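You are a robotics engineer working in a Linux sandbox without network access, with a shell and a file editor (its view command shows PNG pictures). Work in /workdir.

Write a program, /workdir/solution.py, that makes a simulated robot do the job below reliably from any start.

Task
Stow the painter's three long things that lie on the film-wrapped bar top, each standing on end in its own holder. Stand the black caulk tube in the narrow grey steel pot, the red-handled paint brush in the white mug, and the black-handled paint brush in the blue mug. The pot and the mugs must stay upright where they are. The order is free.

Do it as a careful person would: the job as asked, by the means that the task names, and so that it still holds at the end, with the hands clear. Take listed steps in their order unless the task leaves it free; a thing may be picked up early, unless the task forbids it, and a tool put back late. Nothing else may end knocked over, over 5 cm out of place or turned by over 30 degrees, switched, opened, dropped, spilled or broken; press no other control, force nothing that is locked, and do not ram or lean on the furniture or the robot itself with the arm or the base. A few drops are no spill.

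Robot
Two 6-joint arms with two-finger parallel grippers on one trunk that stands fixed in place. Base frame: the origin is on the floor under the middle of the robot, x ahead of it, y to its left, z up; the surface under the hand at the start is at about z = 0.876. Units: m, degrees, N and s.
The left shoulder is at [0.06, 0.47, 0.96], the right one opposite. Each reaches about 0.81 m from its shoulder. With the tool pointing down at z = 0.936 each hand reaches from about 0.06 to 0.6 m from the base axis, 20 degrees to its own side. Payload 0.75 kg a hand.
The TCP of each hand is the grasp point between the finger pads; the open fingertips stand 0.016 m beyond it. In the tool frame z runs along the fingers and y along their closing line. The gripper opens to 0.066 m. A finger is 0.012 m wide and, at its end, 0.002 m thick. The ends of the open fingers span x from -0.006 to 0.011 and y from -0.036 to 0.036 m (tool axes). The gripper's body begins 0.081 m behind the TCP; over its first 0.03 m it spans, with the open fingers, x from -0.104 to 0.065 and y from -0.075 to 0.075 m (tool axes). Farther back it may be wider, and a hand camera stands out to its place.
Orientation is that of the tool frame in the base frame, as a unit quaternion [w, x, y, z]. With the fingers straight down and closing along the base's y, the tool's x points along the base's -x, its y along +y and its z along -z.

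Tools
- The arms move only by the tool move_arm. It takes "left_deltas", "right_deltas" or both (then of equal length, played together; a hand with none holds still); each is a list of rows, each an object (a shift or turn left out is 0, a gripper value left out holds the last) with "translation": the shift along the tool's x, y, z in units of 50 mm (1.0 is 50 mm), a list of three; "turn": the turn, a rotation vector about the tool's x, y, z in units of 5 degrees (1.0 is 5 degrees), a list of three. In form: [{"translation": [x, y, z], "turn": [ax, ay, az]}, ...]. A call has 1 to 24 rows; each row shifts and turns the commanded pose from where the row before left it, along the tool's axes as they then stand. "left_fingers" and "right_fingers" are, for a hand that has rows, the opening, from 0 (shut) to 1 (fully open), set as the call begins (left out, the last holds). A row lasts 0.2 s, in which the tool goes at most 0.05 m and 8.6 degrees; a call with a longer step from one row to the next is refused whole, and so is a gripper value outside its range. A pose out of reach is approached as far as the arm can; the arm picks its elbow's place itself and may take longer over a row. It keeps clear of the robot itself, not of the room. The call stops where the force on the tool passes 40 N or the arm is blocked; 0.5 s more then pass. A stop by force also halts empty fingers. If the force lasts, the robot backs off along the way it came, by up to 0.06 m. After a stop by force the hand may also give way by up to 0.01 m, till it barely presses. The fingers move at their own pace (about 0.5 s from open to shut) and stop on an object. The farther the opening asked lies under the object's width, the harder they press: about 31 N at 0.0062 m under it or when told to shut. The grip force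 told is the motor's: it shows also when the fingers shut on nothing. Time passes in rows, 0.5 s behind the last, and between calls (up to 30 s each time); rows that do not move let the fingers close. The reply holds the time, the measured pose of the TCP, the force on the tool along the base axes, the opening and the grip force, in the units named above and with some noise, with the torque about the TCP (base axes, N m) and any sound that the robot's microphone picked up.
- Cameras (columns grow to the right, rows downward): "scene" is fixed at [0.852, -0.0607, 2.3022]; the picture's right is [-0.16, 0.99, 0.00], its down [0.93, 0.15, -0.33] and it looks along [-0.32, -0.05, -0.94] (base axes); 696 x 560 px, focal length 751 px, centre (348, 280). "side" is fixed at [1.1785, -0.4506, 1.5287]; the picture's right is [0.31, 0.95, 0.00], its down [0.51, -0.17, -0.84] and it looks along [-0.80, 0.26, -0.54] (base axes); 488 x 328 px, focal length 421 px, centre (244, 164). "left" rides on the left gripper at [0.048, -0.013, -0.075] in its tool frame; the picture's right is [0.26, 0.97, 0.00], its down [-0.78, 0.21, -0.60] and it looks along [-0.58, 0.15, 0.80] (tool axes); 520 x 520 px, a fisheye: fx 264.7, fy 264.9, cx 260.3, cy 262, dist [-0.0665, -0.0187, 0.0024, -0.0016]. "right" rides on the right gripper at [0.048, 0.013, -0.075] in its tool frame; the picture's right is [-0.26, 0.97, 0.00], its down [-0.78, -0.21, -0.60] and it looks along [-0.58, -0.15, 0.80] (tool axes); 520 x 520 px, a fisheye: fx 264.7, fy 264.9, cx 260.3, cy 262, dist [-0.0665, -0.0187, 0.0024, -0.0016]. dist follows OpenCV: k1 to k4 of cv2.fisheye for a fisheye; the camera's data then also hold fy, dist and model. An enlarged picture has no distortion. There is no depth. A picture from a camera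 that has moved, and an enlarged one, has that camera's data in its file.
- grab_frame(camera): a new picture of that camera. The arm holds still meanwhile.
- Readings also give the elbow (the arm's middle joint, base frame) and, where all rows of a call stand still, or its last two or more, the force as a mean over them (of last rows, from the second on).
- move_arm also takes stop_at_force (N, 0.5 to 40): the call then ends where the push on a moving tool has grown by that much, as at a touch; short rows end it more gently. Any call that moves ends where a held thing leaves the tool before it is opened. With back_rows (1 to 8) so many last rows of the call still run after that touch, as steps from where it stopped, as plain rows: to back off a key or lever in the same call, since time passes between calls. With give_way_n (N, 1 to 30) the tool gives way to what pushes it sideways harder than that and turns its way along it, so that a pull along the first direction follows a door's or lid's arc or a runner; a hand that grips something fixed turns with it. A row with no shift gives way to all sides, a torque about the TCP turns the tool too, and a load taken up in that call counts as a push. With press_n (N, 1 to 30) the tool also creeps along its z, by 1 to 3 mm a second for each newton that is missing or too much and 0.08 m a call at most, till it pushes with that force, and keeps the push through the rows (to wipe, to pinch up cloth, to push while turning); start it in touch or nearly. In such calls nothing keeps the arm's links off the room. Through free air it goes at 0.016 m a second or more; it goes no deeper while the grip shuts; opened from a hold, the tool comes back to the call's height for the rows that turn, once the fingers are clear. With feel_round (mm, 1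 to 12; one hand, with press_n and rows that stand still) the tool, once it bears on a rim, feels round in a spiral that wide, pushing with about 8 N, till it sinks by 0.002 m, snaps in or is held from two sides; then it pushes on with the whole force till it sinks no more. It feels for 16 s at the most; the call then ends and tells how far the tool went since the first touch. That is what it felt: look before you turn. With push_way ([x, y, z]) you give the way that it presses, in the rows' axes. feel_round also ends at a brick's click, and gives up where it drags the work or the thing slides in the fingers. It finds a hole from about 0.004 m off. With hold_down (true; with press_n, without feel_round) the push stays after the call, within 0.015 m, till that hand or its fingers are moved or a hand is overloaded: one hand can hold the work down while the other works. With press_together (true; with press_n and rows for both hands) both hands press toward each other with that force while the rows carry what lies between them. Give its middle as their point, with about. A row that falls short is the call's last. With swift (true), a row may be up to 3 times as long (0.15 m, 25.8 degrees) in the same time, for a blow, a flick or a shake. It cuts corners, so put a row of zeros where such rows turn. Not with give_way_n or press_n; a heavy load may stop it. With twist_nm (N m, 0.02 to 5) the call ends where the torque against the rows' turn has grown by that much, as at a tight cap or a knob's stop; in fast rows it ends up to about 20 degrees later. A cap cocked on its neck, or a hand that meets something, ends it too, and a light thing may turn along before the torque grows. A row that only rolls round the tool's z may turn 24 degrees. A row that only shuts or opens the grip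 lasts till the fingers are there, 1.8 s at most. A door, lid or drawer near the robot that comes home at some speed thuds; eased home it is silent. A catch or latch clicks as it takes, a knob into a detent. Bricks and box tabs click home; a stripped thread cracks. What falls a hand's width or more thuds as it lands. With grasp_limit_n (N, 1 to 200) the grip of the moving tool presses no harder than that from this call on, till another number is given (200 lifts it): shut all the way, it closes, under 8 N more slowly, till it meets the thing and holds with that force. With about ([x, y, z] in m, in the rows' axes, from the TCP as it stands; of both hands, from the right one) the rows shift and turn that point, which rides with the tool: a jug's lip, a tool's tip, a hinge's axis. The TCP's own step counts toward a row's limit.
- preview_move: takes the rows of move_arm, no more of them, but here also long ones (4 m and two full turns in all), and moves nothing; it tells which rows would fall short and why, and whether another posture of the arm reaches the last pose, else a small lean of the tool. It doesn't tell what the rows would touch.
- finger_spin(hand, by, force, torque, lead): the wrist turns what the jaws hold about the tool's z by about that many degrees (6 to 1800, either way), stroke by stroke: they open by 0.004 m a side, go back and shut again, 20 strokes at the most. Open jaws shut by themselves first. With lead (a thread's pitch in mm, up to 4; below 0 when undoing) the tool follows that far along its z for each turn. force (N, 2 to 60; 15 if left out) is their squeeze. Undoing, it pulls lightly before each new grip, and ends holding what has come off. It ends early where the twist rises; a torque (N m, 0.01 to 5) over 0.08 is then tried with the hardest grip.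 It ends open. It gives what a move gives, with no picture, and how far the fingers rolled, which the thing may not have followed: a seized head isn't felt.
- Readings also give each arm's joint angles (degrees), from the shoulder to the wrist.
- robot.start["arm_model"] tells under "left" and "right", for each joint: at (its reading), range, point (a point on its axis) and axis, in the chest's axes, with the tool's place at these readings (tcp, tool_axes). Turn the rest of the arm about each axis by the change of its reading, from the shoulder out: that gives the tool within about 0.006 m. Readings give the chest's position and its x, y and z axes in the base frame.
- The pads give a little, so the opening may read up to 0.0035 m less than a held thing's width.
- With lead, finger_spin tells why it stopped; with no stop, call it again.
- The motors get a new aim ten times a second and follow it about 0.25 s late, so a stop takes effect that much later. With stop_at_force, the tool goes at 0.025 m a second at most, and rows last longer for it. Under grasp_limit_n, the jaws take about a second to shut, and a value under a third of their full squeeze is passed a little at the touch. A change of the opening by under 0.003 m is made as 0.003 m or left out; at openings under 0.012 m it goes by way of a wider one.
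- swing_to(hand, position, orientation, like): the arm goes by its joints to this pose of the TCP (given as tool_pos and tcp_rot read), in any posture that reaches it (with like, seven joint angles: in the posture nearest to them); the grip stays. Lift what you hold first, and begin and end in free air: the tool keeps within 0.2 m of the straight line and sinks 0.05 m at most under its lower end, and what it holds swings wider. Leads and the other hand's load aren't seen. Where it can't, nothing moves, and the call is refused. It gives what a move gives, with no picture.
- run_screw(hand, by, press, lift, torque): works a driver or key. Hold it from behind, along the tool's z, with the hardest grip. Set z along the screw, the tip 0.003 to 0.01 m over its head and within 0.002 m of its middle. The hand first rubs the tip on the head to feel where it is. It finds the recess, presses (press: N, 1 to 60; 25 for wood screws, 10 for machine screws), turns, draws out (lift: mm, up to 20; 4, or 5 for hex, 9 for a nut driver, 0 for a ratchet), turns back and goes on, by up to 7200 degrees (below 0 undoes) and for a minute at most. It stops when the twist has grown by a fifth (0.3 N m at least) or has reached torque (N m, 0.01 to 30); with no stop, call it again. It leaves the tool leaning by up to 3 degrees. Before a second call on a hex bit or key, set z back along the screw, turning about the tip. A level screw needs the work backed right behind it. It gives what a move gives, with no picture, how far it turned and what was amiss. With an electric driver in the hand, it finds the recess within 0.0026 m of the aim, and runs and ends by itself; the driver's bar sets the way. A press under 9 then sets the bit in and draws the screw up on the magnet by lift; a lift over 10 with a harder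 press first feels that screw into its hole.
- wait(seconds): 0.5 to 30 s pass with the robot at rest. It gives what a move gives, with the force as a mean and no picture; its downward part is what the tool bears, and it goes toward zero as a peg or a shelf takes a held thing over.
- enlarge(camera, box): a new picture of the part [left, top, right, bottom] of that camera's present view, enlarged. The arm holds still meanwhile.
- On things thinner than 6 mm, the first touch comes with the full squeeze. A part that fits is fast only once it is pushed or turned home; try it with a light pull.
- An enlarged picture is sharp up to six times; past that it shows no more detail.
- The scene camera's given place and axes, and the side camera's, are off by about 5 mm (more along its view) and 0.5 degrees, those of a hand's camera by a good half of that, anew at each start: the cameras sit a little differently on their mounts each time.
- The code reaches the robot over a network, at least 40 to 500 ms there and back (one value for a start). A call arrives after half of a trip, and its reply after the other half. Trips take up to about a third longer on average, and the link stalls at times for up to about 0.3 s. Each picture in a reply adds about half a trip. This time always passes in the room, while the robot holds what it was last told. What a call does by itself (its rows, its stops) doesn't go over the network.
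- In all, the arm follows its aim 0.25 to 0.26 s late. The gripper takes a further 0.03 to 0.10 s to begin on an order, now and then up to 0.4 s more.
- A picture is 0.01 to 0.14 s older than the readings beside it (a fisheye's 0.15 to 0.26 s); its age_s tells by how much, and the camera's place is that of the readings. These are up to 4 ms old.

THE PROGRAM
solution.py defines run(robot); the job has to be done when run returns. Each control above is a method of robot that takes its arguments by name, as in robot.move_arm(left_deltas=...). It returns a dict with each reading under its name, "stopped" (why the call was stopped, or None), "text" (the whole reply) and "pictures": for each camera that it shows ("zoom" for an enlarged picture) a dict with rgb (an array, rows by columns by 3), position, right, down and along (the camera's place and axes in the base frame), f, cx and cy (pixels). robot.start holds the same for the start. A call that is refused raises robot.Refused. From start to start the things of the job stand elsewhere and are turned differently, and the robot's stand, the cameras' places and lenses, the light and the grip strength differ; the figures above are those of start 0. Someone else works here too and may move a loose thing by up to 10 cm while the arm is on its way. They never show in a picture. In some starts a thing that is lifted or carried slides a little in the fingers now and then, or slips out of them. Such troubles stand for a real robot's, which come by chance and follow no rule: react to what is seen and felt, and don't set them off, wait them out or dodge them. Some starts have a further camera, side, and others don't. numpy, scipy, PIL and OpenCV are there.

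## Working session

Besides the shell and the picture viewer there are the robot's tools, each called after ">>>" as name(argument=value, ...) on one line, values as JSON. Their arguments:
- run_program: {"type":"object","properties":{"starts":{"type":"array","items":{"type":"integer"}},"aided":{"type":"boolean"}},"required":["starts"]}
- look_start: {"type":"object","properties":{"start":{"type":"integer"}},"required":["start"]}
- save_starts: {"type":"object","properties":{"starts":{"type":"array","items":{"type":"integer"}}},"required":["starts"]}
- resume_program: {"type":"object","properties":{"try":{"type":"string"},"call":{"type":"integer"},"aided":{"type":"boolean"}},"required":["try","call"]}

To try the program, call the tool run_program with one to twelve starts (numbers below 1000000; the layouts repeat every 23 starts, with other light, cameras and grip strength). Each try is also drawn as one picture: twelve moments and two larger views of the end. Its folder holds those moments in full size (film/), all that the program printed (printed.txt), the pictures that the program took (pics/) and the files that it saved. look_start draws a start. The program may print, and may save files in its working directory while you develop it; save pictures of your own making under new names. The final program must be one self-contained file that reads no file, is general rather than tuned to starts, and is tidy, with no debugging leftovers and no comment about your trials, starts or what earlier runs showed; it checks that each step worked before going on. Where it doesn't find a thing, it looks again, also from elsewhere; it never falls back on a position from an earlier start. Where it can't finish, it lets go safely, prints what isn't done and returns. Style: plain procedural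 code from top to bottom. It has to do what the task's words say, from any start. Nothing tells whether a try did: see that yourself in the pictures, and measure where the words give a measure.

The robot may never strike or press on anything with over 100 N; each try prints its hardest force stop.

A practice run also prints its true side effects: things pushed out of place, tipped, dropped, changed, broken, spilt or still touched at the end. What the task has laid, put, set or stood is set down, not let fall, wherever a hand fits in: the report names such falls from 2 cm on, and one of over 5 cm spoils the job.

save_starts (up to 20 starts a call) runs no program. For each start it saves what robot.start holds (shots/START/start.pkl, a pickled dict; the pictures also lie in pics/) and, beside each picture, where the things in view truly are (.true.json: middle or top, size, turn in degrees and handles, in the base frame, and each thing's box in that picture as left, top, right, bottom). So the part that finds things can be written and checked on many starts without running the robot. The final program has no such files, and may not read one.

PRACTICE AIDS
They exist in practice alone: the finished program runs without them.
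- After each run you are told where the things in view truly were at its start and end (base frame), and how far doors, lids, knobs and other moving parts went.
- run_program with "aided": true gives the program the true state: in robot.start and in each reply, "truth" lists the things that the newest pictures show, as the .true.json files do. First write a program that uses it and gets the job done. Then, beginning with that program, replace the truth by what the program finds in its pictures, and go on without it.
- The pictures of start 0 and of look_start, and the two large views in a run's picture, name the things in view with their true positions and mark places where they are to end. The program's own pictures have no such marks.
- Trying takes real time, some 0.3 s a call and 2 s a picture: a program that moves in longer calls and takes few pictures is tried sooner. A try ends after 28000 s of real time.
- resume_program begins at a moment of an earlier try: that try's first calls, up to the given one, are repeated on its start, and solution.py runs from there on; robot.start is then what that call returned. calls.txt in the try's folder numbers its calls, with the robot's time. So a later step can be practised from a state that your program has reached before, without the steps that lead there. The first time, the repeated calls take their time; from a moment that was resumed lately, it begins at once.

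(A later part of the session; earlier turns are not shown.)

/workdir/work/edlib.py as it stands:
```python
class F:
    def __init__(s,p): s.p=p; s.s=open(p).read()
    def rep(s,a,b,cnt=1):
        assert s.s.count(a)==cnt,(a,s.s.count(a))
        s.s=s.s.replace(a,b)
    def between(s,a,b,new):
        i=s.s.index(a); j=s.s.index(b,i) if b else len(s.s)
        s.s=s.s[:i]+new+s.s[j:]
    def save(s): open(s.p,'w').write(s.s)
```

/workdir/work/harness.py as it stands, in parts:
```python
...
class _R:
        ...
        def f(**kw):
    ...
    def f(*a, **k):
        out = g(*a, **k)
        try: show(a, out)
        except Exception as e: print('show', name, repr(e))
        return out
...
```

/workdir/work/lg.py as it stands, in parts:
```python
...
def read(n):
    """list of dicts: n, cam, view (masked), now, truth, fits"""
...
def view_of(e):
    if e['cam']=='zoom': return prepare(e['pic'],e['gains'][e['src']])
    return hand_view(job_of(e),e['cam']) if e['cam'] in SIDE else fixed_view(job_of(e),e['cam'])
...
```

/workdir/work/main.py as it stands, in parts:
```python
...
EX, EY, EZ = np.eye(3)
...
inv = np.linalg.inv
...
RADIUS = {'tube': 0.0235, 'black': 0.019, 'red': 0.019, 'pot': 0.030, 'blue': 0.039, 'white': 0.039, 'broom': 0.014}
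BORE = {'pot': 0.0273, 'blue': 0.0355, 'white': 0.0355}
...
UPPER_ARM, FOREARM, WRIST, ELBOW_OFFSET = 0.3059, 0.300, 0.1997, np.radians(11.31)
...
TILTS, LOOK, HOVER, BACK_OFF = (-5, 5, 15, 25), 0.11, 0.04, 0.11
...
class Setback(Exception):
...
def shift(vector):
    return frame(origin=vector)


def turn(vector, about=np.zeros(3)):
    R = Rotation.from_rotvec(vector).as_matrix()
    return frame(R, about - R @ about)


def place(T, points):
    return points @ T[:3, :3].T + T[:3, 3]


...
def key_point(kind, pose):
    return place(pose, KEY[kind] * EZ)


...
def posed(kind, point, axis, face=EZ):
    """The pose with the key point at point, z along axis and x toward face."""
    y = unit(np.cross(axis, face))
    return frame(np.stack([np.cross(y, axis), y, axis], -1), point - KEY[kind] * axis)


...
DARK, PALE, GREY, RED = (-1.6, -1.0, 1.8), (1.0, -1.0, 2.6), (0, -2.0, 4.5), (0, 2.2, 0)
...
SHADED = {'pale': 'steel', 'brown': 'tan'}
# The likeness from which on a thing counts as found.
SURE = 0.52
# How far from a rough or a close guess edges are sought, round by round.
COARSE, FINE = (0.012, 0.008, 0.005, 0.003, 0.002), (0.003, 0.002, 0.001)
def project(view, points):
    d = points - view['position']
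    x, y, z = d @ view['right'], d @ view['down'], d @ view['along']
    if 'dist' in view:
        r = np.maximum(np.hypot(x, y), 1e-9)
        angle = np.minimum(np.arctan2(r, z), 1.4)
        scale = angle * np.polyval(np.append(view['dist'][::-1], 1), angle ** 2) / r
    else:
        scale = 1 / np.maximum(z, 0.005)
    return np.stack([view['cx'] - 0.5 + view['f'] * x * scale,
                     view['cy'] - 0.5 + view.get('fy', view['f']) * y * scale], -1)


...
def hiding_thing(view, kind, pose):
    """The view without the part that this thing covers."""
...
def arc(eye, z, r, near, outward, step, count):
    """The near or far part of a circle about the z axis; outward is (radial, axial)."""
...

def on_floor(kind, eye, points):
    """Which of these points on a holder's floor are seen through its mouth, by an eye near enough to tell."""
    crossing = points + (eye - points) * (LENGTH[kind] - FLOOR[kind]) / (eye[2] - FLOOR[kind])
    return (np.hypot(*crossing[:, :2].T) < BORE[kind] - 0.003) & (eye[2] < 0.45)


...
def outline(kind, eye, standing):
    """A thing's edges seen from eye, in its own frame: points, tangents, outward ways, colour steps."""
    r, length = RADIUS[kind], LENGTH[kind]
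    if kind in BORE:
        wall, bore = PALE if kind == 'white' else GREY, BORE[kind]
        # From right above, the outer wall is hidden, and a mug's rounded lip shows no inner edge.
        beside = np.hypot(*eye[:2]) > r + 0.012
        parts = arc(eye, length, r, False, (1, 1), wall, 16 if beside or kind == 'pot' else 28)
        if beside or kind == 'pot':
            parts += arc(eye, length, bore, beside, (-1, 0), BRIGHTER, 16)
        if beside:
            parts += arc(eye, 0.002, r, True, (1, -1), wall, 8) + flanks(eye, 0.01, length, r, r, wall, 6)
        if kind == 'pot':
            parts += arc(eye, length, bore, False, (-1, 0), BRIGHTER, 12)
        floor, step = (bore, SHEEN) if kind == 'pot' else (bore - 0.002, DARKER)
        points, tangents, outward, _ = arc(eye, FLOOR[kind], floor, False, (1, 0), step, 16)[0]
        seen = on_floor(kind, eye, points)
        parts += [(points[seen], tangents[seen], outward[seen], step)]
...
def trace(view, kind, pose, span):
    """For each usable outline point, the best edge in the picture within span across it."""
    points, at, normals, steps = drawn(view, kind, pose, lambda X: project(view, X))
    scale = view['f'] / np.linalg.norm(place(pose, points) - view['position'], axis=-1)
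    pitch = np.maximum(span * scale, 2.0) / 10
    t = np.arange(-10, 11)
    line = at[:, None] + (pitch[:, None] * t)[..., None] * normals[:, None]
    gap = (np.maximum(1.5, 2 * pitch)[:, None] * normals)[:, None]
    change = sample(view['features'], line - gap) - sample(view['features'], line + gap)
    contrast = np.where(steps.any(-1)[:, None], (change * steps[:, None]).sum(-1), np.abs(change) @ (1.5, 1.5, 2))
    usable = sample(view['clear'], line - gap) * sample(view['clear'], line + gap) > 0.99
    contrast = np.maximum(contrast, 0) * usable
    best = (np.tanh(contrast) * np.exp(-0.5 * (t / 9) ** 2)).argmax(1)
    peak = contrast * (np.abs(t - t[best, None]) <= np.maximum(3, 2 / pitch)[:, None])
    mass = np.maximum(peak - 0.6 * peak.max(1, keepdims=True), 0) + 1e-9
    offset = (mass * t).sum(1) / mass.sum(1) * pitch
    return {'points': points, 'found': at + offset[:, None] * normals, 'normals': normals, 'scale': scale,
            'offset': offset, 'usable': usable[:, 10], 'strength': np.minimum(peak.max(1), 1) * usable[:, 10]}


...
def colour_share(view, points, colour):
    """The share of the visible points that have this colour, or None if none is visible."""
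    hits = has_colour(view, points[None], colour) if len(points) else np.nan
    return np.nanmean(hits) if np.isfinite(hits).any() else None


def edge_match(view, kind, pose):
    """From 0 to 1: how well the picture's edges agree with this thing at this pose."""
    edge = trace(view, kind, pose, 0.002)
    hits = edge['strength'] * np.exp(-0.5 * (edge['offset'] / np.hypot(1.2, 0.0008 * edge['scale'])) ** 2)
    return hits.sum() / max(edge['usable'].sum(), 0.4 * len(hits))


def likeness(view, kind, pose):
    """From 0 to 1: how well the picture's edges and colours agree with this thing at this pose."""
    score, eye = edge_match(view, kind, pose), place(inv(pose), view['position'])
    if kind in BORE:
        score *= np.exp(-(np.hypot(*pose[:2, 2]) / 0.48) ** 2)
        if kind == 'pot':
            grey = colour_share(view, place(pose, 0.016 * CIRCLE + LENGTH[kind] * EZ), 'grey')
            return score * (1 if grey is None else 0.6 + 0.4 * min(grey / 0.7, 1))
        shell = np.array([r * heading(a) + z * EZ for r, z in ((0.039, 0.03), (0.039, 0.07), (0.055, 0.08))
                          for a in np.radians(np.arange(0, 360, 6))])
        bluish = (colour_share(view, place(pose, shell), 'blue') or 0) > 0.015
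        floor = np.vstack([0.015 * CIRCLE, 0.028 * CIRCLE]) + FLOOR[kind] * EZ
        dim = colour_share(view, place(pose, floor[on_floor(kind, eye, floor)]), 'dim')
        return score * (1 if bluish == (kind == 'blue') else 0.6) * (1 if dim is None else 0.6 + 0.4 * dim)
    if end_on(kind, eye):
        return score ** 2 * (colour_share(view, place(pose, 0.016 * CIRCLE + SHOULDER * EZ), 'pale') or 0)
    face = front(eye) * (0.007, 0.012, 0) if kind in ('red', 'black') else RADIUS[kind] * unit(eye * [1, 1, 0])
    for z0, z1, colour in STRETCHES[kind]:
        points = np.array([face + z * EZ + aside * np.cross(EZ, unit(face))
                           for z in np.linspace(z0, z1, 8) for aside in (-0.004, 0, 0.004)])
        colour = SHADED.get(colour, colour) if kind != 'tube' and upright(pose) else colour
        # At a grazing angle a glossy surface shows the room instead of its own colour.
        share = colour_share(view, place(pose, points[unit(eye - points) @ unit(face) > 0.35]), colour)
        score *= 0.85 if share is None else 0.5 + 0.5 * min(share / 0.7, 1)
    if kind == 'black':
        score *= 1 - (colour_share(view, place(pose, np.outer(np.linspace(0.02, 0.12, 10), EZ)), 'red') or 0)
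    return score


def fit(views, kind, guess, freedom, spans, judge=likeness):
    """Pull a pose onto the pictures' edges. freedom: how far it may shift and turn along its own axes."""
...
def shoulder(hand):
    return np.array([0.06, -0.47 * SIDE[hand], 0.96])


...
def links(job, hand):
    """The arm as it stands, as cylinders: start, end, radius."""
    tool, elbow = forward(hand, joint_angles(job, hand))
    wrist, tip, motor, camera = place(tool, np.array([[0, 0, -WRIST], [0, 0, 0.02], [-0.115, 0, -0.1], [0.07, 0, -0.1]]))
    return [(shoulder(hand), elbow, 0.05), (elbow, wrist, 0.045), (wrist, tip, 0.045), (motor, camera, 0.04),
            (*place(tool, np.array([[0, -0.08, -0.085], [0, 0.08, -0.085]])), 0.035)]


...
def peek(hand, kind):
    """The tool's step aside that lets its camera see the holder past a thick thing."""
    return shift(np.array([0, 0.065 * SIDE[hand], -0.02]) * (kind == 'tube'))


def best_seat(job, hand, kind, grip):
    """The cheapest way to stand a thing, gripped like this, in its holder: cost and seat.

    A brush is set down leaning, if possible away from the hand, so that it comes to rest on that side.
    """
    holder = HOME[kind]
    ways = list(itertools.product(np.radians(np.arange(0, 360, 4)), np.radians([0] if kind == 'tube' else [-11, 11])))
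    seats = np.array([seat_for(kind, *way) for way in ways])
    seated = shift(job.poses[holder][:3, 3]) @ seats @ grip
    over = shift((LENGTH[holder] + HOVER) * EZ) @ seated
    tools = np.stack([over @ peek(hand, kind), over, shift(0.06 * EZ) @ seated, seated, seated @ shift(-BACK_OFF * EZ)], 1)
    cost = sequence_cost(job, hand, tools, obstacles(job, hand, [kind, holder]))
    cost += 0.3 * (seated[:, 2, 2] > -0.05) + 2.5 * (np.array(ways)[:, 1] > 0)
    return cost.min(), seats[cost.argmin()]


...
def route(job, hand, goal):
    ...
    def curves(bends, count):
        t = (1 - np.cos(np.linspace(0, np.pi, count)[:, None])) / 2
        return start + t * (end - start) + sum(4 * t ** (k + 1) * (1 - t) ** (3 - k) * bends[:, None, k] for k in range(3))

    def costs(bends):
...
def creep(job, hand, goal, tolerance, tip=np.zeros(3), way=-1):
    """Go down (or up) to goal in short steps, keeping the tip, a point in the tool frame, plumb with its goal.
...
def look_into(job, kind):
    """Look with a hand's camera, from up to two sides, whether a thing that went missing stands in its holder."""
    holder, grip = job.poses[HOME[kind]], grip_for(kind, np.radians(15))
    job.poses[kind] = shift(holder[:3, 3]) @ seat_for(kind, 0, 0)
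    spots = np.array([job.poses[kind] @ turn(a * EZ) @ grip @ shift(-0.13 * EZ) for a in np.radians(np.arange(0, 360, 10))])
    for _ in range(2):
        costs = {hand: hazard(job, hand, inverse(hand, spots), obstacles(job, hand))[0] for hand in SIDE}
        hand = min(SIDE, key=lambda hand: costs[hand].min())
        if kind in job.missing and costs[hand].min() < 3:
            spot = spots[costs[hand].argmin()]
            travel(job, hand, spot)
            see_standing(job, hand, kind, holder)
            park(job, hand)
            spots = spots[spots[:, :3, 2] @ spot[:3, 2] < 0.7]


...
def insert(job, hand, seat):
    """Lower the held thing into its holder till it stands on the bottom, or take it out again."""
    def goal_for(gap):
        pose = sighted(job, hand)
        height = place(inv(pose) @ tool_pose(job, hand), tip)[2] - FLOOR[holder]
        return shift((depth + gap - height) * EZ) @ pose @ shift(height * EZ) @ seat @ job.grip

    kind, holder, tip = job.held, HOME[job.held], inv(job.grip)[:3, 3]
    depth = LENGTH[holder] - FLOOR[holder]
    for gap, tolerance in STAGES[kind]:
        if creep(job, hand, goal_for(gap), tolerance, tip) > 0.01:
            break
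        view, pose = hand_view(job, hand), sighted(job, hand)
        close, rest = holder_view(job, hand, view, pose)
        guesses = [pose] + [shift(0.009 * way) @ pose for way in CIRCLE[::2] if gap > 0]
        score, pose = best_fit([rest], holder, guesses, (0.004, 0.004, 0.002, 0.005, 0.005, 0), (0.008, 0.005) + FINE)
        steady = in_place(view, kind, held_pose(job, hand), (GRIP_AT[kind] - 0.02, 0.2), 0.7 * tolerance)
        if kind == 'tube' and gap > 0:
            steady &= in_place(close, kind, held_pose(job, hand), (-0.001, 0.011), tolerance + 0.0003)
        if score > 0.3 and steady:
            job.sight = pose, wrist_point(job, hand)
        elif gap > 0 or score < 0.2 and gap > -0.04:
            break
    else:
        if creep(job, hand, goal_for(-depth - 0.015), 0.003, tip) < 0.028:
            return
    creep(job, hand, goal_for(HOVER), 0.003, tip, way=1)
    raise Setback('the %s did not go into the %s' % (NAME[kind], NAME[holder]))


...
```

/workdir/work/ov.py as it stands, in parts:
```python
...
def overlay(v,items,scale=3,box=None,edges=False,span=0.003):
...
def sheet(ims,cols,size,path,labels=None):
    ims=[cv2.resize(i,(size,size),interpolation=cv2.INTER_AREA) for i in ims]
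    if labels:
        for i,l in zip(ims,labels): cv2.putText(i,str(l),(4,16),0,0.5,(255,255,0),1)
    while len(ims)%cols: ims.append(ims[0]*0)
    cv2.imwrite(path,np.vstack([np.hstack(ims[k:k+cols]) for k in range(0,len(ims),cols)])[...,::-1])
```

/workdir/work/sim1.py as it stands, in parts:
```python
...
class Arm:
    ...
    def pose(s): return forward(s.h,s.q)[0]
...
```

```bash
cd /workdir/work; cat > u1.py <<'E'
from lg import *
ims=[];lab=[]
for run,n in (('25:113',318),('25:119',127),('25:116',None)):
    E=read(run)
    if n is None: n=[e['n'] for e in E if e['cam']=='zoom' and any(f[1]=='blue' for f in e['fits'])][0]
    e=[e for e in E if e['n']==n][0]
    held=[f for x in E if x['n']<n for f in x['fits'] if f[0]=='held'][-1]
    v=hiding_thing(view_of(e),'black',held[3]); pose=e['fits'][0][3]
    fin=[f for x in E if x['n']>n for f in x['fits'] if f[1]=='blue' and 'dist' in x['pic']][0][3]
    rim=key_point('blue',pose)
    print(run,'chosen',np.round(rim*1000),np.round(pose[:3,2],3),'eye',np.round(place(inv(pose),v['position']),3))
    ims.append(overlay(v,[('blue',pose)],2));lab.append('chosen')
    g=posed('blue',rim,fin[:3,2],EX)
    s,p=fit([v],'blue',g,np.array((0.02,0.02,0.012,0.06,0.06,0)),COARSE[1:])
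    for name,q in (('chosen',pose),('true tilt',p)):
        ed=trace(v,'blue',q,0.002)
        print(name,round(likeness(v,'blue',q),2),round(edge_match(v,'blue',q),2),'usable',ed['usable'].sum(),len(ed['usable']),np.round(key_point('blue',q)*1000),np.round(q[:3,2],3),'eye',np.round(place(inv(q),v['position']),3))
        print(np.round(ed['strength'],1))
    ims.append(overlay(v,[('blue',p)],2));lab.append('true')
sheet(ims,2,600,'a.png',lab)
E
OMP_NUM_THREADS=1 python3 u1.py
```

```text
25:113 chosen [596. 144. 991.] [-0.155  0.016  0.988] eye [0.028 0.029 0.363]
chosen 0.61 0.68 usable 37 44 [596. 144. 991.] [-0.155  0.016  0.988] eye [0.028 0.029 0.363]
[1.  1.  1.  1.  1.  1.  1.  1.  1.  1.  1.  1.  1.  1.  1.  1.  1.  1.
 1.  1.  1.  1.  1.  1.  0.  0.  0.  0.  0.3 0.2 0.5 0.1 0.  0.  0.  0.
 0.  0.  0.  0.2 0.9 0.  0.  0. ]
true tilt 0.52 0.91 usable 31 44 [596. 145. 989.] [-0.028  0.11   0.994] eye [-0.007  0.003  0.367]
[1.  1.  1.  1.  1.  1.  1.  1.  1.  1.  1.  1.  1.  0.  0.  0.  0.  0.
 0.  1.  1.  1.  1.  1.  1.  1.  1.  1.  0.3 0.7 0.6 0.8 0.7 0.9 1.  0.
 0.  0.  0.  0.  0.  0.  0.6 1. ]
25:119 chosen [601. 146. 995.] [-0.116 -0.008  0.993] eye [-0.     0.028  0.354]
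chosen 0.67 0.71 usable 33 44 [601. 146. 995.] [-0.116 -0.008  0.993] eye [-0.     0.028  0.354]
[1.  1.  1.  1.  1.  1.  1.  1.  1.  1.  1.  1.  1.  1.  1.  1.  1.  1.
 1.  1.  0.  0.  0.  0.  0.  0.  1.  1.  0.3 1.  1.  0.  0.  0.  0.  0.
 0.  0.9 0.  0.  0.  0.  0.  0.5]
true tilt 0.53 0.91 usable 32 44 [601. 147. 995.] [-0.077  0.048  0.996] eye [-0.01   0.013  0.356]
[1.  1.  1.  1.  1.  1.  1.  1.  1.  1.  1.  1.  1.  1.  1.  1.  1.  0.
 0.  0.  0.  0.  0.  1.  1.  1.  1.  1.  1.  0.6 0.7 0.6 0.6 0.7 0.4 0.7
 1.  0.  0.  0.  0.  0.  0.  1. ]
25:116 chosen [586.  65. 993.] [-0.019  0.022  1.   ] eye [-0.036  0.023  0.344]
chosen 0.8 0.81 usable 35 44 [586.  65. 993.] [-0.019  0.022  1.   ] eye [-0.036  0.023  0.344]
[1.  1.  1.  1.  1.  1.  1.  1.  1.  1.  0.  0.  0.  0.  0.  0.  0.2 0.2
 1.  1.  1.  1.  1.  1.  1.  1.  1.  1.  0.9 0.9 0.7 0.8 0.7 0.2 0.  0.
 0.  0.1 0.6 0.5 0.3 0.8 1.  1. ]
true tilt 0.79 0.8 usable 35 44 [586.  65. 993.] [-0.018  0.021  1.   ] eye [-0.037  0.024  0.344]
[1.  1.  1.  1.  1.  1.  1.  1.  1.  1.  0.  0.  0.  0.  0.  0.  0.2 0.1
 1.  1.  1.  1.  1.  1.  1.  1.  1.  1.  0.8 0.9 0.7 0.8 0.7 0.2 0.  0.
 0.  0.  0.6 0.5 0.3 0.8 1.  1. ]
```

View /workdir/work/a.png

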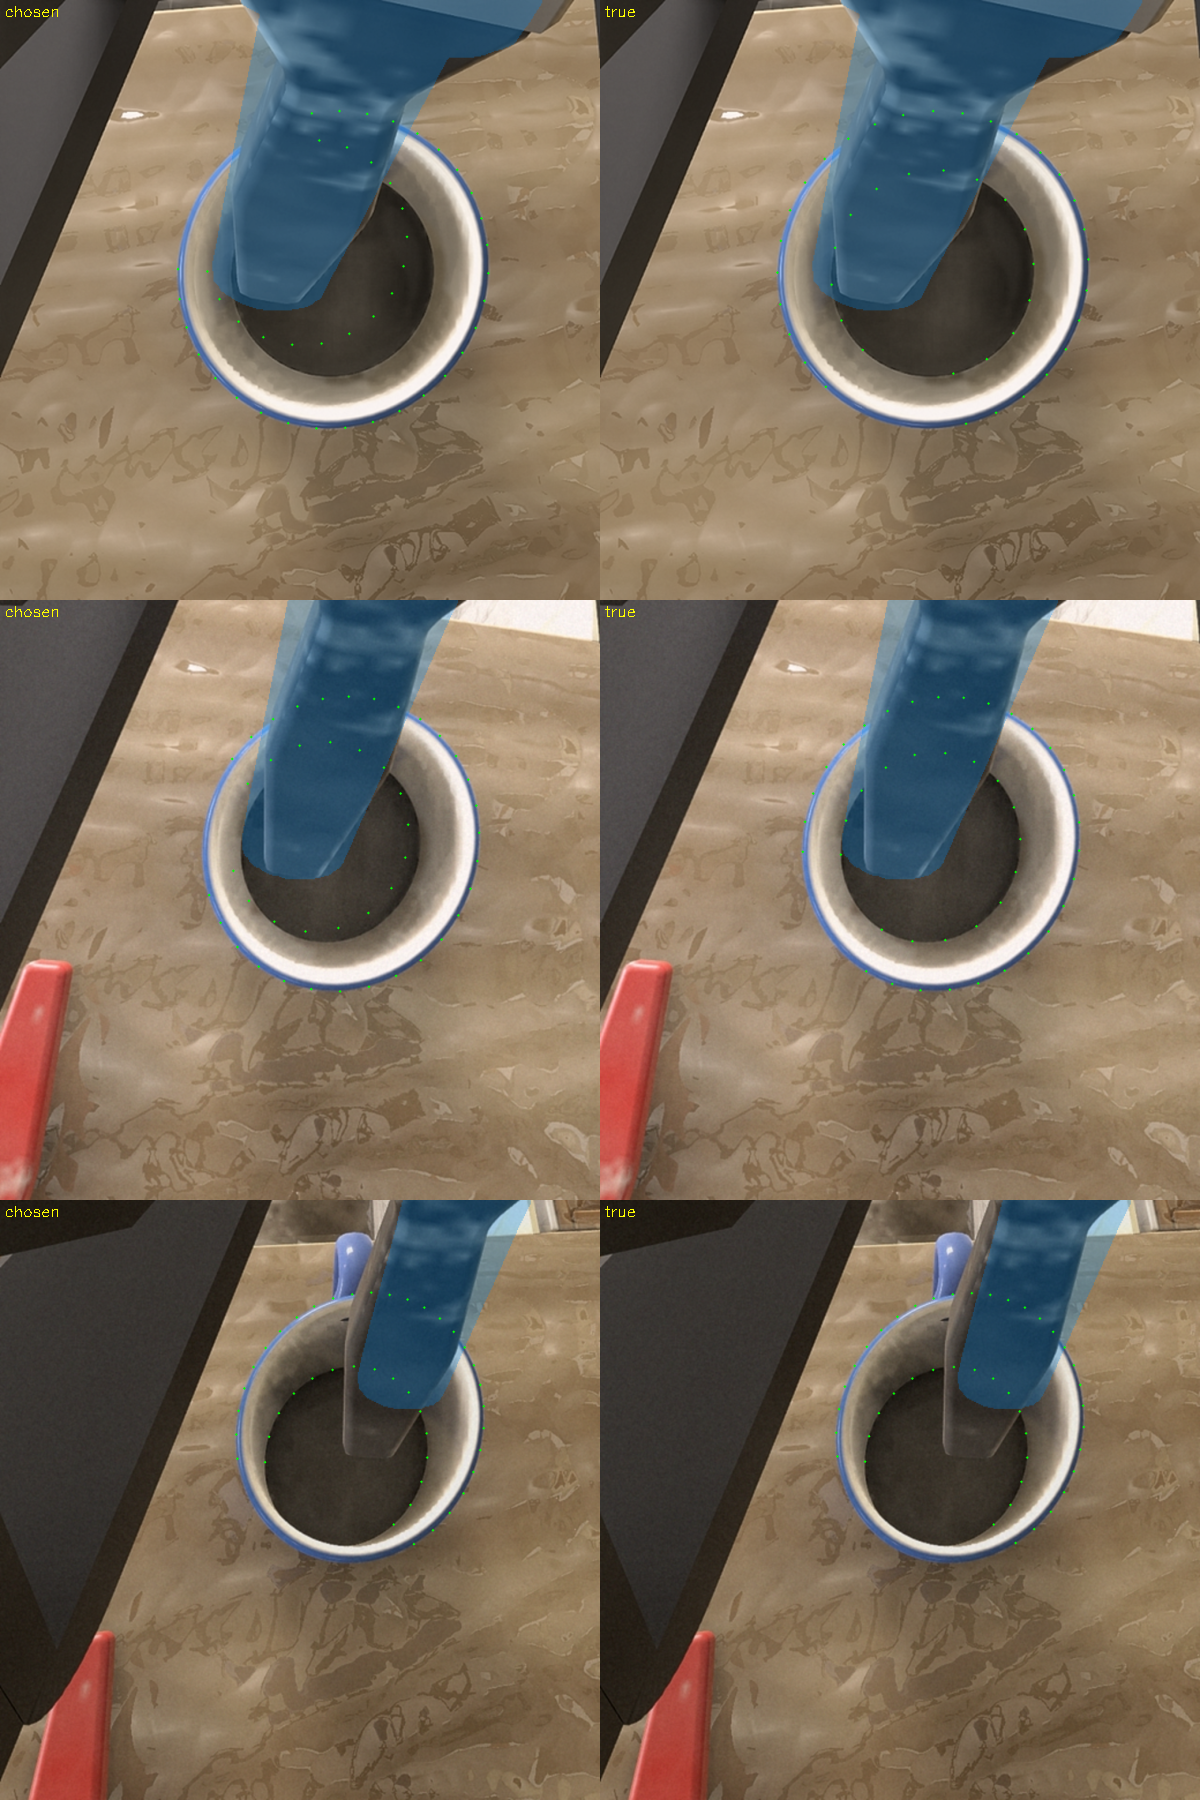

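```bash
cd /workdir/work; cat > ed5.py <<'E'
from edlib import F
f=F('main.py')
f.rep('''def on_floor(kind, eye, points):''','''def overhead(kind, eye):
    """Whether the eye is so nearly over a holder that its outer wall is hidden."""
    return np.hypot(*eye[:2]) < RADIUS[kind] + 0.012


def on_floor(kind, eye, points):''')
f.rep('''        wall, bore = PALE if kind == 'white' else GREY, BORE[kind]
        # From right above, the outer wall is hidden, and a mug's rounded lip shows no inner edge.
        beside = np.hypot(*eye[:2]) > r + 0.012
        parts = arc(eye, length, r, False, (1, 1), wall, 16 if beside or kind == 'pot' else 28)
        if beside or kind == 'pot':
''','''        wall, bore, beside = PALE if kind == 'white' else GREY, BORE[kind], not overhead(kind, eye)
        parts = arc(eye, length, r, False, (1, 1), wall, 16 if beside or kind == 'pot' else 28)
        # From right above, a mug's rounded lip shows no inner edge.
        if beside or kind == 'pot':
''')
f.rep('''        bluish = (colour_share(view, place(pose, shell), 'blue') or 0) > 0.015
''','''        bluish = (colour_share(view, place(pose, shell), 'blue') or 0) > 0.015
        score *= 1 if bluish == (kind == 'blue') or overhead(kind, eye) else 0.6
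''')
f.rep('''        return score * (1 if bluish == (kind == 'blue') else 0.6) * (1 if dim is None else 0.6 + 0.4 * dim)''',
'''        return score * (1 if dim is None else 0.6 + 0.4 * dim)''')
f.rep('''        if creep(job, hand, goal_for(-depth - 0.015), 0.003, tip) < 0.028:
''','''        # Aim well beyond the floor, so that it is the touch that ends the way down.
        if creep(job, hand, goal_for(-depth - 0.035), 0.003, tip) - 0.035 < 0.013:
''')
f.rep('''    wrist, tip, motor, camera = place(tool, np.array([[0, 0, -WRIST], [0, 0, 0.02], [-0.115, 0, -0.1], [0.07, 0, -0.1]]))
    return [(shoulder(hand), elbow, 0.05), (elbow, wrist, 0.045), (wrist, tip, 0.045), (motor, camera, 0.04),
            (*place(tool, np.array([[0, -0.08, -0.085], [0, 0.08, -0.085]])), 0.035)]
''','''    ends = [[0, 0, -WRIST], [0, 0, 0.02], [-0.115, 0, -0.1], [0.07, 0, -0.1], [0, -0.08, -0.085], [0, 0.08, -0.085]]
    wrist, tip, motor, camera, *rail = place(tool, np.array(ends))
    return [(shoulder(hand), elbow, 0.05), (elbow, wrist, 0.045), (wrist, tip, 0.045), (motor, camera, 0.04),
            (*rail, 0.035)]
''')
f.rep('''    tools = np.stack([over @ peek(hand, kind), over, shift(0.06 * EZ) @ seated, seated, seated @ shift(-BACK_OFF * EZ)], 1)
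''','''    entering, leaving = shift(0.06 * EZ) @ seated, seated @ shift(-BACK_OFF * EZ)
    tools = np.stack([over @ peek(hand, kind), over, entering, seated, leaving], 1)
''')
f.rep('''        return start + t * (end - start) + sum(4 * t ** (k + 1) * (1 - t) ** (3 - k) * bends[:, None, k] for k in range(3))
''','''        detour = sum(4 * t ** (k + 1) * (1 - t) ** (3 - k) * bends[:, None, k] for k in range(3))
        return start + t * (end - start) + detour
''')
f.rep('''    spots = np.array([job.poses[kind] @ turn(a * EZ) @ grip @ shift(-0.13 * EZ) for a in np.radians(np.arange(0, 360, 10))])
''','''    spots = np.array([job.poses[kind] @ turn(a * EZ) @ grip @ shift(-0.13 * EZ)
                      for a in np.radians(np.arange(0, 360, 10))])
''')
f.save()
E
python3 ed5.py; awk 'length>120{print FILENAME": "FNR": "length}' main.py; OMP_NUM_THREADS=1 python3 u1.py | grep -E "^(chosen|true)"; cat t7.py | head -50; cat mugset.py | head -40; python3 -m pyflakes main.py 2>&1 | head
```

```text
chosen 0.61 0.68 usable 37 44 [596. 144. 991.] [-0.155  0.016  0.988] eye [0.028 0.029 0.363]
true tilt 0.86 0.91 usable 31 44 [596. 145. 989.] [-0.028  0.11   0.994] eye [-0.007  0.003  0.367]
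chosen 0.67 0.71 usable 33 44 [601. 146. 995.] [-0.116 -0.008  0.993] eye [-0.     0.028  0.354]
true tilt 0.88 0.91 usable 32 44 [601. 147. 995.] [-0.077  0.048  0.996] eye [-0.01   0.013  0.356]
chosen 0.8 0.81 usable 35 44 [586.  65. 993.] [-0.019  0.022  1.   ] eye [-0.036  0.023  0.344]
true tilt 0.79 0.8 usable 35 44 [586.  65. 993.] [-0.018  0.021  1.   ] eye [-0.037  0.024  0.344]
from common import load, truth, loadpic
from main import *
import sys,time
def truepose(th,k):
    t=th[k]
    if k in BORE: return shift([*t['top'][:2],t['top'][2]-FLOOR[k]])
    ti=np.radians(t['tilt']); y=np.radians(t['yaw'])
    if k=='tube':
        a=np.array([-np.cos(y)*np.sin(ti),-np.sin(y)*np.sin(ti),np.cos(ti)]); c=0.14
    else: a=heading(y); c=0.111
    return posed(k,np.array(t['centre'])+(KEY[k]-c)*a,a)
if __name__=='__main__':
  cam=sys.argv[1]
  for i in range(int(sys.argv[2]),int(sys.argv[3])):
    th=truth(i); S=load(i); v=prepare(S['pictures'][cam],colour_gains(SimpleNamespace(robot=SimpleNamespace(start=S),now=S),cam) if len(sys.argv)>4 else 1); s=f'{i:2d} '; t=time.time()
    for k in ('blue','white','pot','tube','red','black'):
        f=lambda v: search_bar(v,k)
        sc,pose=f(v)
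        p0=truepose(th,k) if k in th else pose
        e=np.linalg.norm((key_point(k,pose)-key_point(k,p0))[:2])+np.linalg.norm(pose[:3,2]-p0[:3,2])*0.05
        v=hiding_thing(v,k,pose)
        s2,_=f(v)
        s+=f"{k} {sc:.2f} {e*1000:3.0f}{'!' if e>0.035 else ' '}({s2:.2f})| "
    s+='standing %.2f'%search_bar(v,'tube',True)[0]
    print(s,round(time.time()-t,1),flush=True)
from lg import *
D=[]
for r in ['14:1','14:4','14:10','18:101','18:102','18:103','18:104']:
    E=read(r); seq=-1
    for i,e in enumerate(E):
        if e['cam']!='zoom': continue
        h=[f for f in e['fits'] if f[0]=='held']; m=[f for f in e['fits'] if f[0]=='fit' and f[1] in BORE]
        if not h or not m: continue
        hv=[x for x in E[:i] if x['cam'] in SIDE][-1]; hand=hv['cam']
        first=E[i-1]['cam']!=hand
        D.append(dict(r=r,n=e['n'],hand=hand,kind=h[-1][1],held=h[-1][3],holder=m[-1][1],score=m[-1][2],pose=m[-1][3],zoom=e['pic'],wide=hv['pic'],now=e['now'],first=first))
pickle.dump(D,open('mugs.pkl','wb'))
for d in D: print(d['r'],d['n'],d['holder'],d['first'],'%.2f'%d['score'],np.round(key_point(d['holder'],d['pose'])*1000),np.round(d['pose'][:3,2],2),np.round(place(inv(d['pose']),d['zoom']['position'])*1000))
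python3.13: No module named pyflakes
```

```bash
cd /workdir/work; cat > ed6.py <<'E'
from edlib import F
f=F('main.py')
f.rep("or overhead(kind, eye) else 0.6","or overhead(kind, eye) and eye[2] < CLOSE else 0.6")
f.rep("& (eye[2] < 0.45)","& (eye[2] < CLOSE)")
f.rep('''# The likeness from which on a thing counts as found.
SURE = 0.52
''','''# The likeness from which on a thing counts as found, and the height from which the inside of a holder can be told.
SURE, CLOSE = 0.52, 0.45
''')
f.save()
E
python3 ed6.py; cp main.py main_v9.py; cp main.py ../solution.py; python3 -c "import main"
```

```text
(no output)
```

>>> run_program(starts=[200,201,202,203,204,205,206,207,208,209,210,211])

```text
start 200: the program ran to its end; ended at 400 s after 231 calls; force stops 1, the hardest at 40 N; side effects: none; picture: runs/026_start200/film.png
truly, at the start (base frame, m): latex caulk tube middle [0.54, -0.241, 0.903], turned 90.0 degrees; sash brush middle [0.377, 0.275, 0.886], turned -48.0 degrees; mug top [0.54, 0.307, 0.883], turned 0.0 degrees; paint brush middle [0.489, 0.07, 0.895], turned -180.0 degrees; mug top [0.65, 0.06, 0.892], turned 0.0 degrees; mug middle [0.558, 0.307, 0.923], turned 0.0 degrees; mug middle [0.667, 0.06, 0.933], turned 0.0 degrees
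truly, at the end (base frame, m): latex caulk tube middle [0.626, -0.392, 1.02], turned -55.0 degrees; stick pot top [0.627, -0.391, 0.88], turned 90.0 degrees; sash brush middle [0.567, 0.323, 0.983], turned 30.0 degrees; mug top [0.54, 0.307, 0.883], turned 0.0 degrees; paint brush middle [0.677, 0.054, 0.992], turned -12.0 degrees; mug top [0.65, 0.06, 0.892], turned 0.0 degrees
Setback: the caulk tube is not where it was.
Setback: the caulk tube did not go into the steel pot.
Done: the caulk tube in the steel pot.
Done: the black-handled brush in the blue mug.
Done: the red-handled brush in the white mug.

start 201: the program ran to its end; ended at 349 s after 195 calls; force stops 0; side effects: none; picture: runs/026_start201/film.png
truly, at the start (base frame, m): latex caulk tube middle [0.49, -0.241, 0.903], turned 90.0 degrees; stick pot top [0.543, -0.335, 0.88], turned 0.0 degrees; sash brush middle [0.441, 0.15, 0.895], turned -180.0 degrees; mug top [0.49, 0.308, 0.883], turned 0.0 degrees; paint brush middle [0.439, 0.07, 0.895], turned -180.0 degrees; mug top [0.6, 0.06, 0.892], turned 0.0 degrees; mug middle [0.508, 0.308, 0.923], turned 0.0 degrees; mug middle [0.617, 0.06, 0.933], turned 0.0 degrees
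truly, at the end (base frame, m): latex caulk tube middle [0.542, -0.335, 1.02], turned -61.0 degrees; stick pot top [0.543, -0.335, 0.88], turned 0.0 degrees; sash brush middle [0.52, 0.317, 0.983], turned 18.0 degrees; mug top [0.49, 0.307, 0.883], turned 0.0 degrees; paint brush middle [0.623, 0.044, 0.992], turned -35.0 degrees; mug top [0.6, 0.06, 0.892], turned 0.0 degrees; mug middle [0.508, 0.307, 0.923], turned 0.0 degrees
Setback: the black-handled brush moved in the fingers.
Done: the caulk tube in the steel pot.
Done: the black-handled brush in the blue mug.
Done: the red-handled brush in the white mug.

start 202: the program ran to its end; ended at 306 s after 240 calls; force stops 0; side effects: none; picture: runs/026_start202/film.png
truly, at the start (base frame, m): latex caulk tube middle [0.49, -0.141, 0.903], turned 90.0 degrees; stick pot top [0.643, -0.295, 0.88], turned 134.0 degrees; sash brush middle [0.442, 0.25, 0.895], turned 180.0 degrees; mug top [0.49, 0.407, 0.883], turned 0.0 degrees; paint brush middle [0.439, 0.17, 0.895], turned -180.0 degrees; mug top [0.6, 0.16, 0.892], turned 0.0 degrees; mug middle [0.508, 0.407, 0.923], turned 0.0 degrees; mug middle [0.617, 0.16, 0.933], turned 0.0 degrees
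truly, at the end (base frame, m): latex caulk tube middle [0.644, -0.295, 1.02], turned -44.0 degrees; stick pot top [0.643, -0.295, 0.88], turned 134.0 degrees; sash brush middle [0.515, 0.427, 0.983], turned 39.0 degrees; mug top [0.49, 0.407, 0.883], turned 0.0 degrees; paint brush middle [0.628, 0.156, 0.992], turned -8.0 degrees; mug top [0.6, 0.16, 0.892], turned 0.0 degrees
Setback: the caulk tube did not go into the steel pot.
Done: the caulk tube in the steel pot.
Done: the black-handled brush in the blue mug.
Done: the red-handled brush in the white mug.

start 203: the program ran to its end; ended at 290 s after 202 calls; force stops 0; side effects: none; picture: runs/026_start203/film.png
truly, at the start (base frame, m): latex caulk tube middle [0.49, -0.141, 0.903], turned 90.0 degrees; stick pot top [0.583, -0.356, 0.88], turned -96.0 degrees; sash brush middle [0.334, 0.37, 0.887], turned -41.0 degrees; paint brush middle [0.455, 0.129, 0.895], turned -81.0 degrees; mug middle [0.508, 0.407, 0.923], turned 0.0 degrees; mug middle [0.617, 0.16, 0.933], turned 0.0 degrees; stirrer pot middle [0.583, -0.356, 0.926], turned -96.0 degrees
truly, at the end (base frame, m): latex caulk tube middle [0.584, -0.357, 1.02], turned -41.0 degrees; stick pot top [0.583, -0.356, 0.88], turned -96.0 degrees; sash brush middle [0.516, 0.425, 0.983], turned 35.0 degrees; mug top [0.49, 0.407, 0.883], turned 0.0 degrees; paint brush middle [0.628, 0.157, 0.992], turned -6.0 degrees; mug top [0.6, 0.16, 0.892], turned 0.0 degrees
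Setback: the caulk tube is not where it was.
Done: the caulk tube in the steel pot.
Done: the black-handled brush in the blue mug.
Done: the red-handled brush in the white mug.

start 204: the program ran to its end; ended at 305 s after 188 calls; force stops 0; side effects: none; picture: runs/026_start204/film.png
truly, at the start (base frame, m): latex caulk tube middle [0.49, -0.241, 0.903], turned 90.0 degrees; stick pot top [0.572, -0.333, 0.88], turned -128.0 degrees; sash brush middle [0.472, 0.067, 0.895], turned 86.0 degrees; mug top [0.49, 0.307, 0.883], turned 0.0 degrees; paint brush middle [0.385, -0.031, 0.895], turned -100.0 degrees; mug top [0.6, 0.06, 0.892], turned 0.0 degrees; mug middle [0.508, 0.307, 0.923], turned 0.0 degrees; mug middle [0.617, 0.06, 0.933], turned 0.0 degrees
truly, at the end (base frame, m): latex caulk tube middle [0.573, -0.333, 1.02], turned -59.0 degrees; stick pot top [0.572, -0.333, 0.88], turned -128.0 degrees; sash brush middle [0.52, 0.317, 0.983], turned 18.0 degrees; mug top [0.49, 0.307, 0.883], turned 0.0 degrees; paint brush middle [0.583, 0.033, 0.991], turned -120.0 degrees; mug top [0.6, 0.06, 0.892], turned 0.0 degrees; mug middle [0.508, 0.307, 0.923], turned 0.0 degrees
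Done: the caulk tube in the steel pot.
Done: the black-handled brush in the blue mug.
Done: the red-handled brush in the white mug.

start 205: the program ran to its end; ended at 355 s after 232 calls; force stops 0; side effects: none; picture: runs/026_start205/film.png
truly, at the start (base frame, m): latex caulk tube middle [0.49, -0.141, 0.903], turned 90.0 degrees; stick pot top [0.59, -0.317, 0.88], turned 22.0 degrees; sash brush middle [0.442, 0.25, 0.895], turned 180.0 degrees; mug top [0.49, 0.407, 0.883], turned 0.0 degrees; paint brush middle [0.439, 0.17, 0.895], turned -180.0 degrees; mug top [0.6, 0.16, 0.892], turned 0.0 degrees; mug middle [0.617, 0.16, 0.933], turned 0.0 degrees; mug middle [0.508, 0.407, 0.923], turned 0.0 degrees; stirrer pot middle [0.59, -0.317, 0.926], turned 22.0 degrees
truly, at the end (base frame, m): latex caulk tube middle [0.593, -0.317, 1.02], turned -51.0 degrees; stick pot top [0.591, -0.317, 0.88], turned 22.0 degrees; sash brush middle [0.516, 0.425, 0.983], turned 35.0 degrees; mug top [0.49, 0.407, 0.883], turned 0.0 degrees; paint brush middle [0.628, 0.162, 0.993], turned -1.0 degrees; mug top [0.6, 0.16, 0.892], turned 0.0 degrees; mug middle [0.508, 0.407, 0.923], turned 0.0 degrees
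Setback: the caulk tube moved in the fingers.
Setback: the black-handled brush slipped out of the fingers.
Setback: the red-handled brush slipped out of the fingers.
Done: the caulk tube in the steel pot.
Done: the black-handled brush in the blue mug.
Done: the red-handled brush in the white mug.

start 206: the program ran to its end; ended at 299 s after 223 calls; force stops 0; side effects: none; picture: runs/026_start206/film.png
truly, at the start (base frame, m): latex caulk tube middle [0.49, -0.141, 0.903], turned 90.0 degrees; stick pot top [0.464, -0.35, 0.88], turned -9.0 degrees; sash brush middle [0.441, 0.25, 0.895], turned -180.0 degrees; mug top [0.49, 0.408, 0.883], turned 0.0 degrees; paint brush middle [0.439, 0.17, 0.895], turned -180.0 degrees; mug top [0.6, 0.16, 0.892], turned 0.0 degrees; mug middle [0.617, 0.16, 0.933], turned 0.0 degrees; mug middle [0.508, 0.408, 0.923], turned 0.0 degrees; stirrer pot middle [0.464, -0.35, 0.926], turned -9.0 degrees
truly, at the end (base frame, m): latex caulk tube middle [0.466, -0.348, 1.02], turned -134.0 degrees; stick pot top [0.464, -0.35, 0.88], turned -9.0 degrees; sash brush middle [0.514, 0.427, 0.983], turned 40.0 degrees; mug top [0.49, 0.407, 0.883], turned 0.0 degrees; paint brush middle [0.628, 0.155, 0.992], turned -10.0 degrees; mug top [0.599, 0.16, 0.892], turned 0.0 degrees; stirrer pot middle [0.464, -0.35, 0.926], turned -9.0 degrees
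Setback: the caulk tube is not where it was.
Setback: the caulk tube did not go into the steel pot.
Done: the caulk tube in the steel pot.
Done: the black-handled brush in the blue mug.
Done: the red-handled brush in the white mug.

start 207: the program ran to its end; ended at 267 s after 187 calls; force stops 0; side effects: none; picture: runs/026_start207/film.png
truly, at the start (base frame, m): latex caulk tube middle [0.49, -0.341, 0.903], turned 90.0 degrees; stick pot top [0.508, -0.557, 0.88], turned 69.0 degrees; sash brush middle [0.441, 0.05, 0.895], turned 180.0 degrees; mug top [0.388, 0.3, 0.883], turned -117.0 degrees; paint brush middle [0.439, -0.03, 0.895], turned -180.0 degrees; mug top [0.6, -0.04, 0.892], turned 0.0 degrees; mug middle [0.38, 0.284, 0.923], turned -117.0 degrees; mug middle [0.617, -0.04, 0.933], turned 0.0 degrees
truly, at the end (base frame, m): latex caulk tube middle [0.508, -0.559, 1.02], turned -73.0 degrees; stick pot top [0.508, -0.557, 0.88], turned 69.0 degrees; sash brush middle [0.414, 0.317, 0.983], turned 32.0 degrees; mug top [0.388, 0.3, 0.883], turned -117.0 degrees; paint brush middle [0.626, -0.029, 0.992], turned 22.0 degrees; mug top [0.6, -0.04, 0.892], turned 0.0 degrees; mug middle [0.38, 0.284, 0.923], turned -117.0 degrees
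Done: the caulk tube in the steel pot.
Done: the black-handled brush in the blue mug.
Done: the red-handled brush in the white mug.

start 208: the program ran to its end; ended at 296 s after 207 calls; force stops 0; side effects: none; picture: runs/026_start208/film.png
truly, at the start (base frame, m): latex caulk tube middle [0.49, -0.241, 0.903], turned 90.0 degrees; stick pot top [0.63, -0.401, 0.88], turned -83.0 degrees; sash brush middle [0.442, 0.15, 0.895], turned 180.0 degrees; mug top [0.49, 0.307, 0.883], turned 0.0 degrees; paint brush middle [0.439, 0.07, 0.895], turned -180.0 degrees; mug top [0.6, 0.06, 0.892], turned 0.0 degrees; mug middle [0.508, 0.307, 0.923], turned 0.0 degrees; mug middle [0.617, 0.06, 0.933], turned 0.0 degrees
truly, at the end (base frame, m): latex caulk tube middle [0.63, -0.402, 1.02], turned -56.0 degrees; stick pot top [0.63, -0.401, 0.88], turned -83.0 degrees; sash brush middle [0.521, 0.314, 0.983], turned 12.0 degrees; mug top [0.49, 0.307, 0.883], turned 0.0 degrees; paint brush middle [0.627, 0.049, 0.993], turned -23.0 degrees; mug top [0.6, 0.06, 0.892], turned 0.0 degrees; mug middle [0.508, 0.307, 0.923], turned 0.0 degrees
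Setback: the fingers do not get round the black-handled brush.
Done: the caulk tube in the steel pot.
Done: the black-handled brush in the blue mug.
Done: the red-handled brush in the white mug.

start 209: the program ran to its end; ended at 331 s after 249 calls; force stops 0; side effects: none; picture: runs/026_start209/film.png
truly, at the start (base frame, m): latex caulk tube middle [0.49, -0.241, 0.903], turned 90.0 degrees; stick pot top [0.666, -0.391, 0.88], turned 124.0 degrees; sash brush middle [0.442, 0.15, 0.895], turned 180.0 degrees; mug top [0.49, 0.307, 0.883], turned 0.0 degrees; paint brush middle [0.439, 0.07, 0.895], turned -180.0 degrees; mug top [0.6, 0.06, 0.892], turned 0.0 degrees; mug middle [0.508, 0.307, 0.923], turned 0.0 degrees; mug middle [0.617, 0.06, 0.933], turned 0.0 degrees
truly, at the end (base frame, m): latex caulk tube middle [0.673, -0.402, 1.02], turned 22.0 degrees; stick pot top [0.674, -0.402, 0.88], turned 117.0 degrees; sash brush middle [0.521, 0.315, 0.983], turned 14.0 degrees; mug top [0.49, 0.307, 0.883], turned 0.0 degrees; paint brush middle [0.625, 0.048, 0.992], turned -21.0 degrees; mug top [0.599, 0.06, 0.892], turned 0.0 degrees; mug middle [0.508, 0.307, 0.923], turned 0.0 degrees
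Setback: the caulk tube is not where it was.
Setback: the caulk tube did not go into the steel pot.
Setback: the caulk tube moved in the fingers.
Done: the caulk tube in the steel pot.
Done: the black-handled brush in the blue mug.
Done: the red-handled brush in the white mug.

start 210: the program ran to its end; ended at 318 s after 189 calls; force stops 0; side effects: none; picture: runs/026_start210/film.png
truly, at the start (base frame, m): latex caulk tube middle [0.49, -0.241, 0.903], turned 90.0 degrees; stick pot top [0.479, -0.451, 0.88], turned -73.0 degrees; sash brush middle [0.441, 0.15, 0.895], turned -180.0 degrees; mug top [0.49, 0.308, 0.883], turned 0.0 degrees; paint brush middle [0.439, 0.07, 0.895], turned -180.0 degrees; mug top [0.6, 0.06, 0.892], turned 0.0 degrees; mug middle [0.508, 0.308, 0.923], turned 0.0 degrees; mug middle [0.617, 0.06, 0.933], turned 0.0 degrees; stirrer pot middle [0.479, -0.451, 0.926], turned -73.0 degrees
truly, at the end (base frame, m): latex caulk tube middle [0.48, -0.452, 1.02], turned -64.0 degrees; stick pot top [0.479, -0.451, 0.88], turned -73.0 degrees; sash brush middle [0.521, 0.312, 0.983], turned 8.0 degrees; mug top [0.49, 0.307, 0.883], turned 0.0 degrees; paint brush middle [0.626, 0.05, 0.992], turned -19.0 degrees; mug top [0.6, 0.06, 0.892], turned 0.0 degrees; mug middle [0.508, 0.307, 0.923], turned 0.0 degrees
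Done: the caulk tube in the steel pot.
Done: the black-handled brush in the blue mug.
Done: the red-handled brush in the white mug.

start 211: the program ran to its end; ended at 280 s after 211 calls; force stops 0; side effects: none; picture: runs/026_start211/film.png
truly, at the start (base frame, m): latex caulk tube middle [0.49, -0.141, 0.903], turned 90.0 degrees; sash brush middle [0.442, 0.25, 0.895], turned 180.0 degrees; mug top [0.49, 0.407, 0.883], turned 0.0 degrees; paint brush middle [0.439, 0.17, 0.895], turned -180.0 degrees; mug top [0.6, 0.16, 0.892], turned 0.0 degrees; mug middle [0.508, 0.407, 0.923], turned 0.0 degrees; stirrer pot middle [0.543, -0.235, 0.926], turned 0.0 degrees; mug middle [0.617, 0.16, 0.933], turned 0.0 degrees
truly, at the end (base frame, m): latex caulk tube middle [0.542, -0.234, 1.02], turned -47.0 degrees; sash brush middle [0.511, 0.43, 0.983], turned 47.0 degrees; mug top [0.49, 0.407, 0.883], turned 0.0 degrees; paint brush middle [0.628, 0.161, 0.992], turned 2.0 degrees; mug top [0.6, 0.16, 0.892], turned 0.0 degrees; mug middle [0.508, 0.407, 0.923], turned 0.0 degrees
Setback: the red-handled brush is not where it was.
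Setback: the red-handled brush moved in the fingers.
Done: the caulk tube in the steel pot.
Done: the black-handled brush in the blue mug.
Done: the red-handled brush in the white mug.
```

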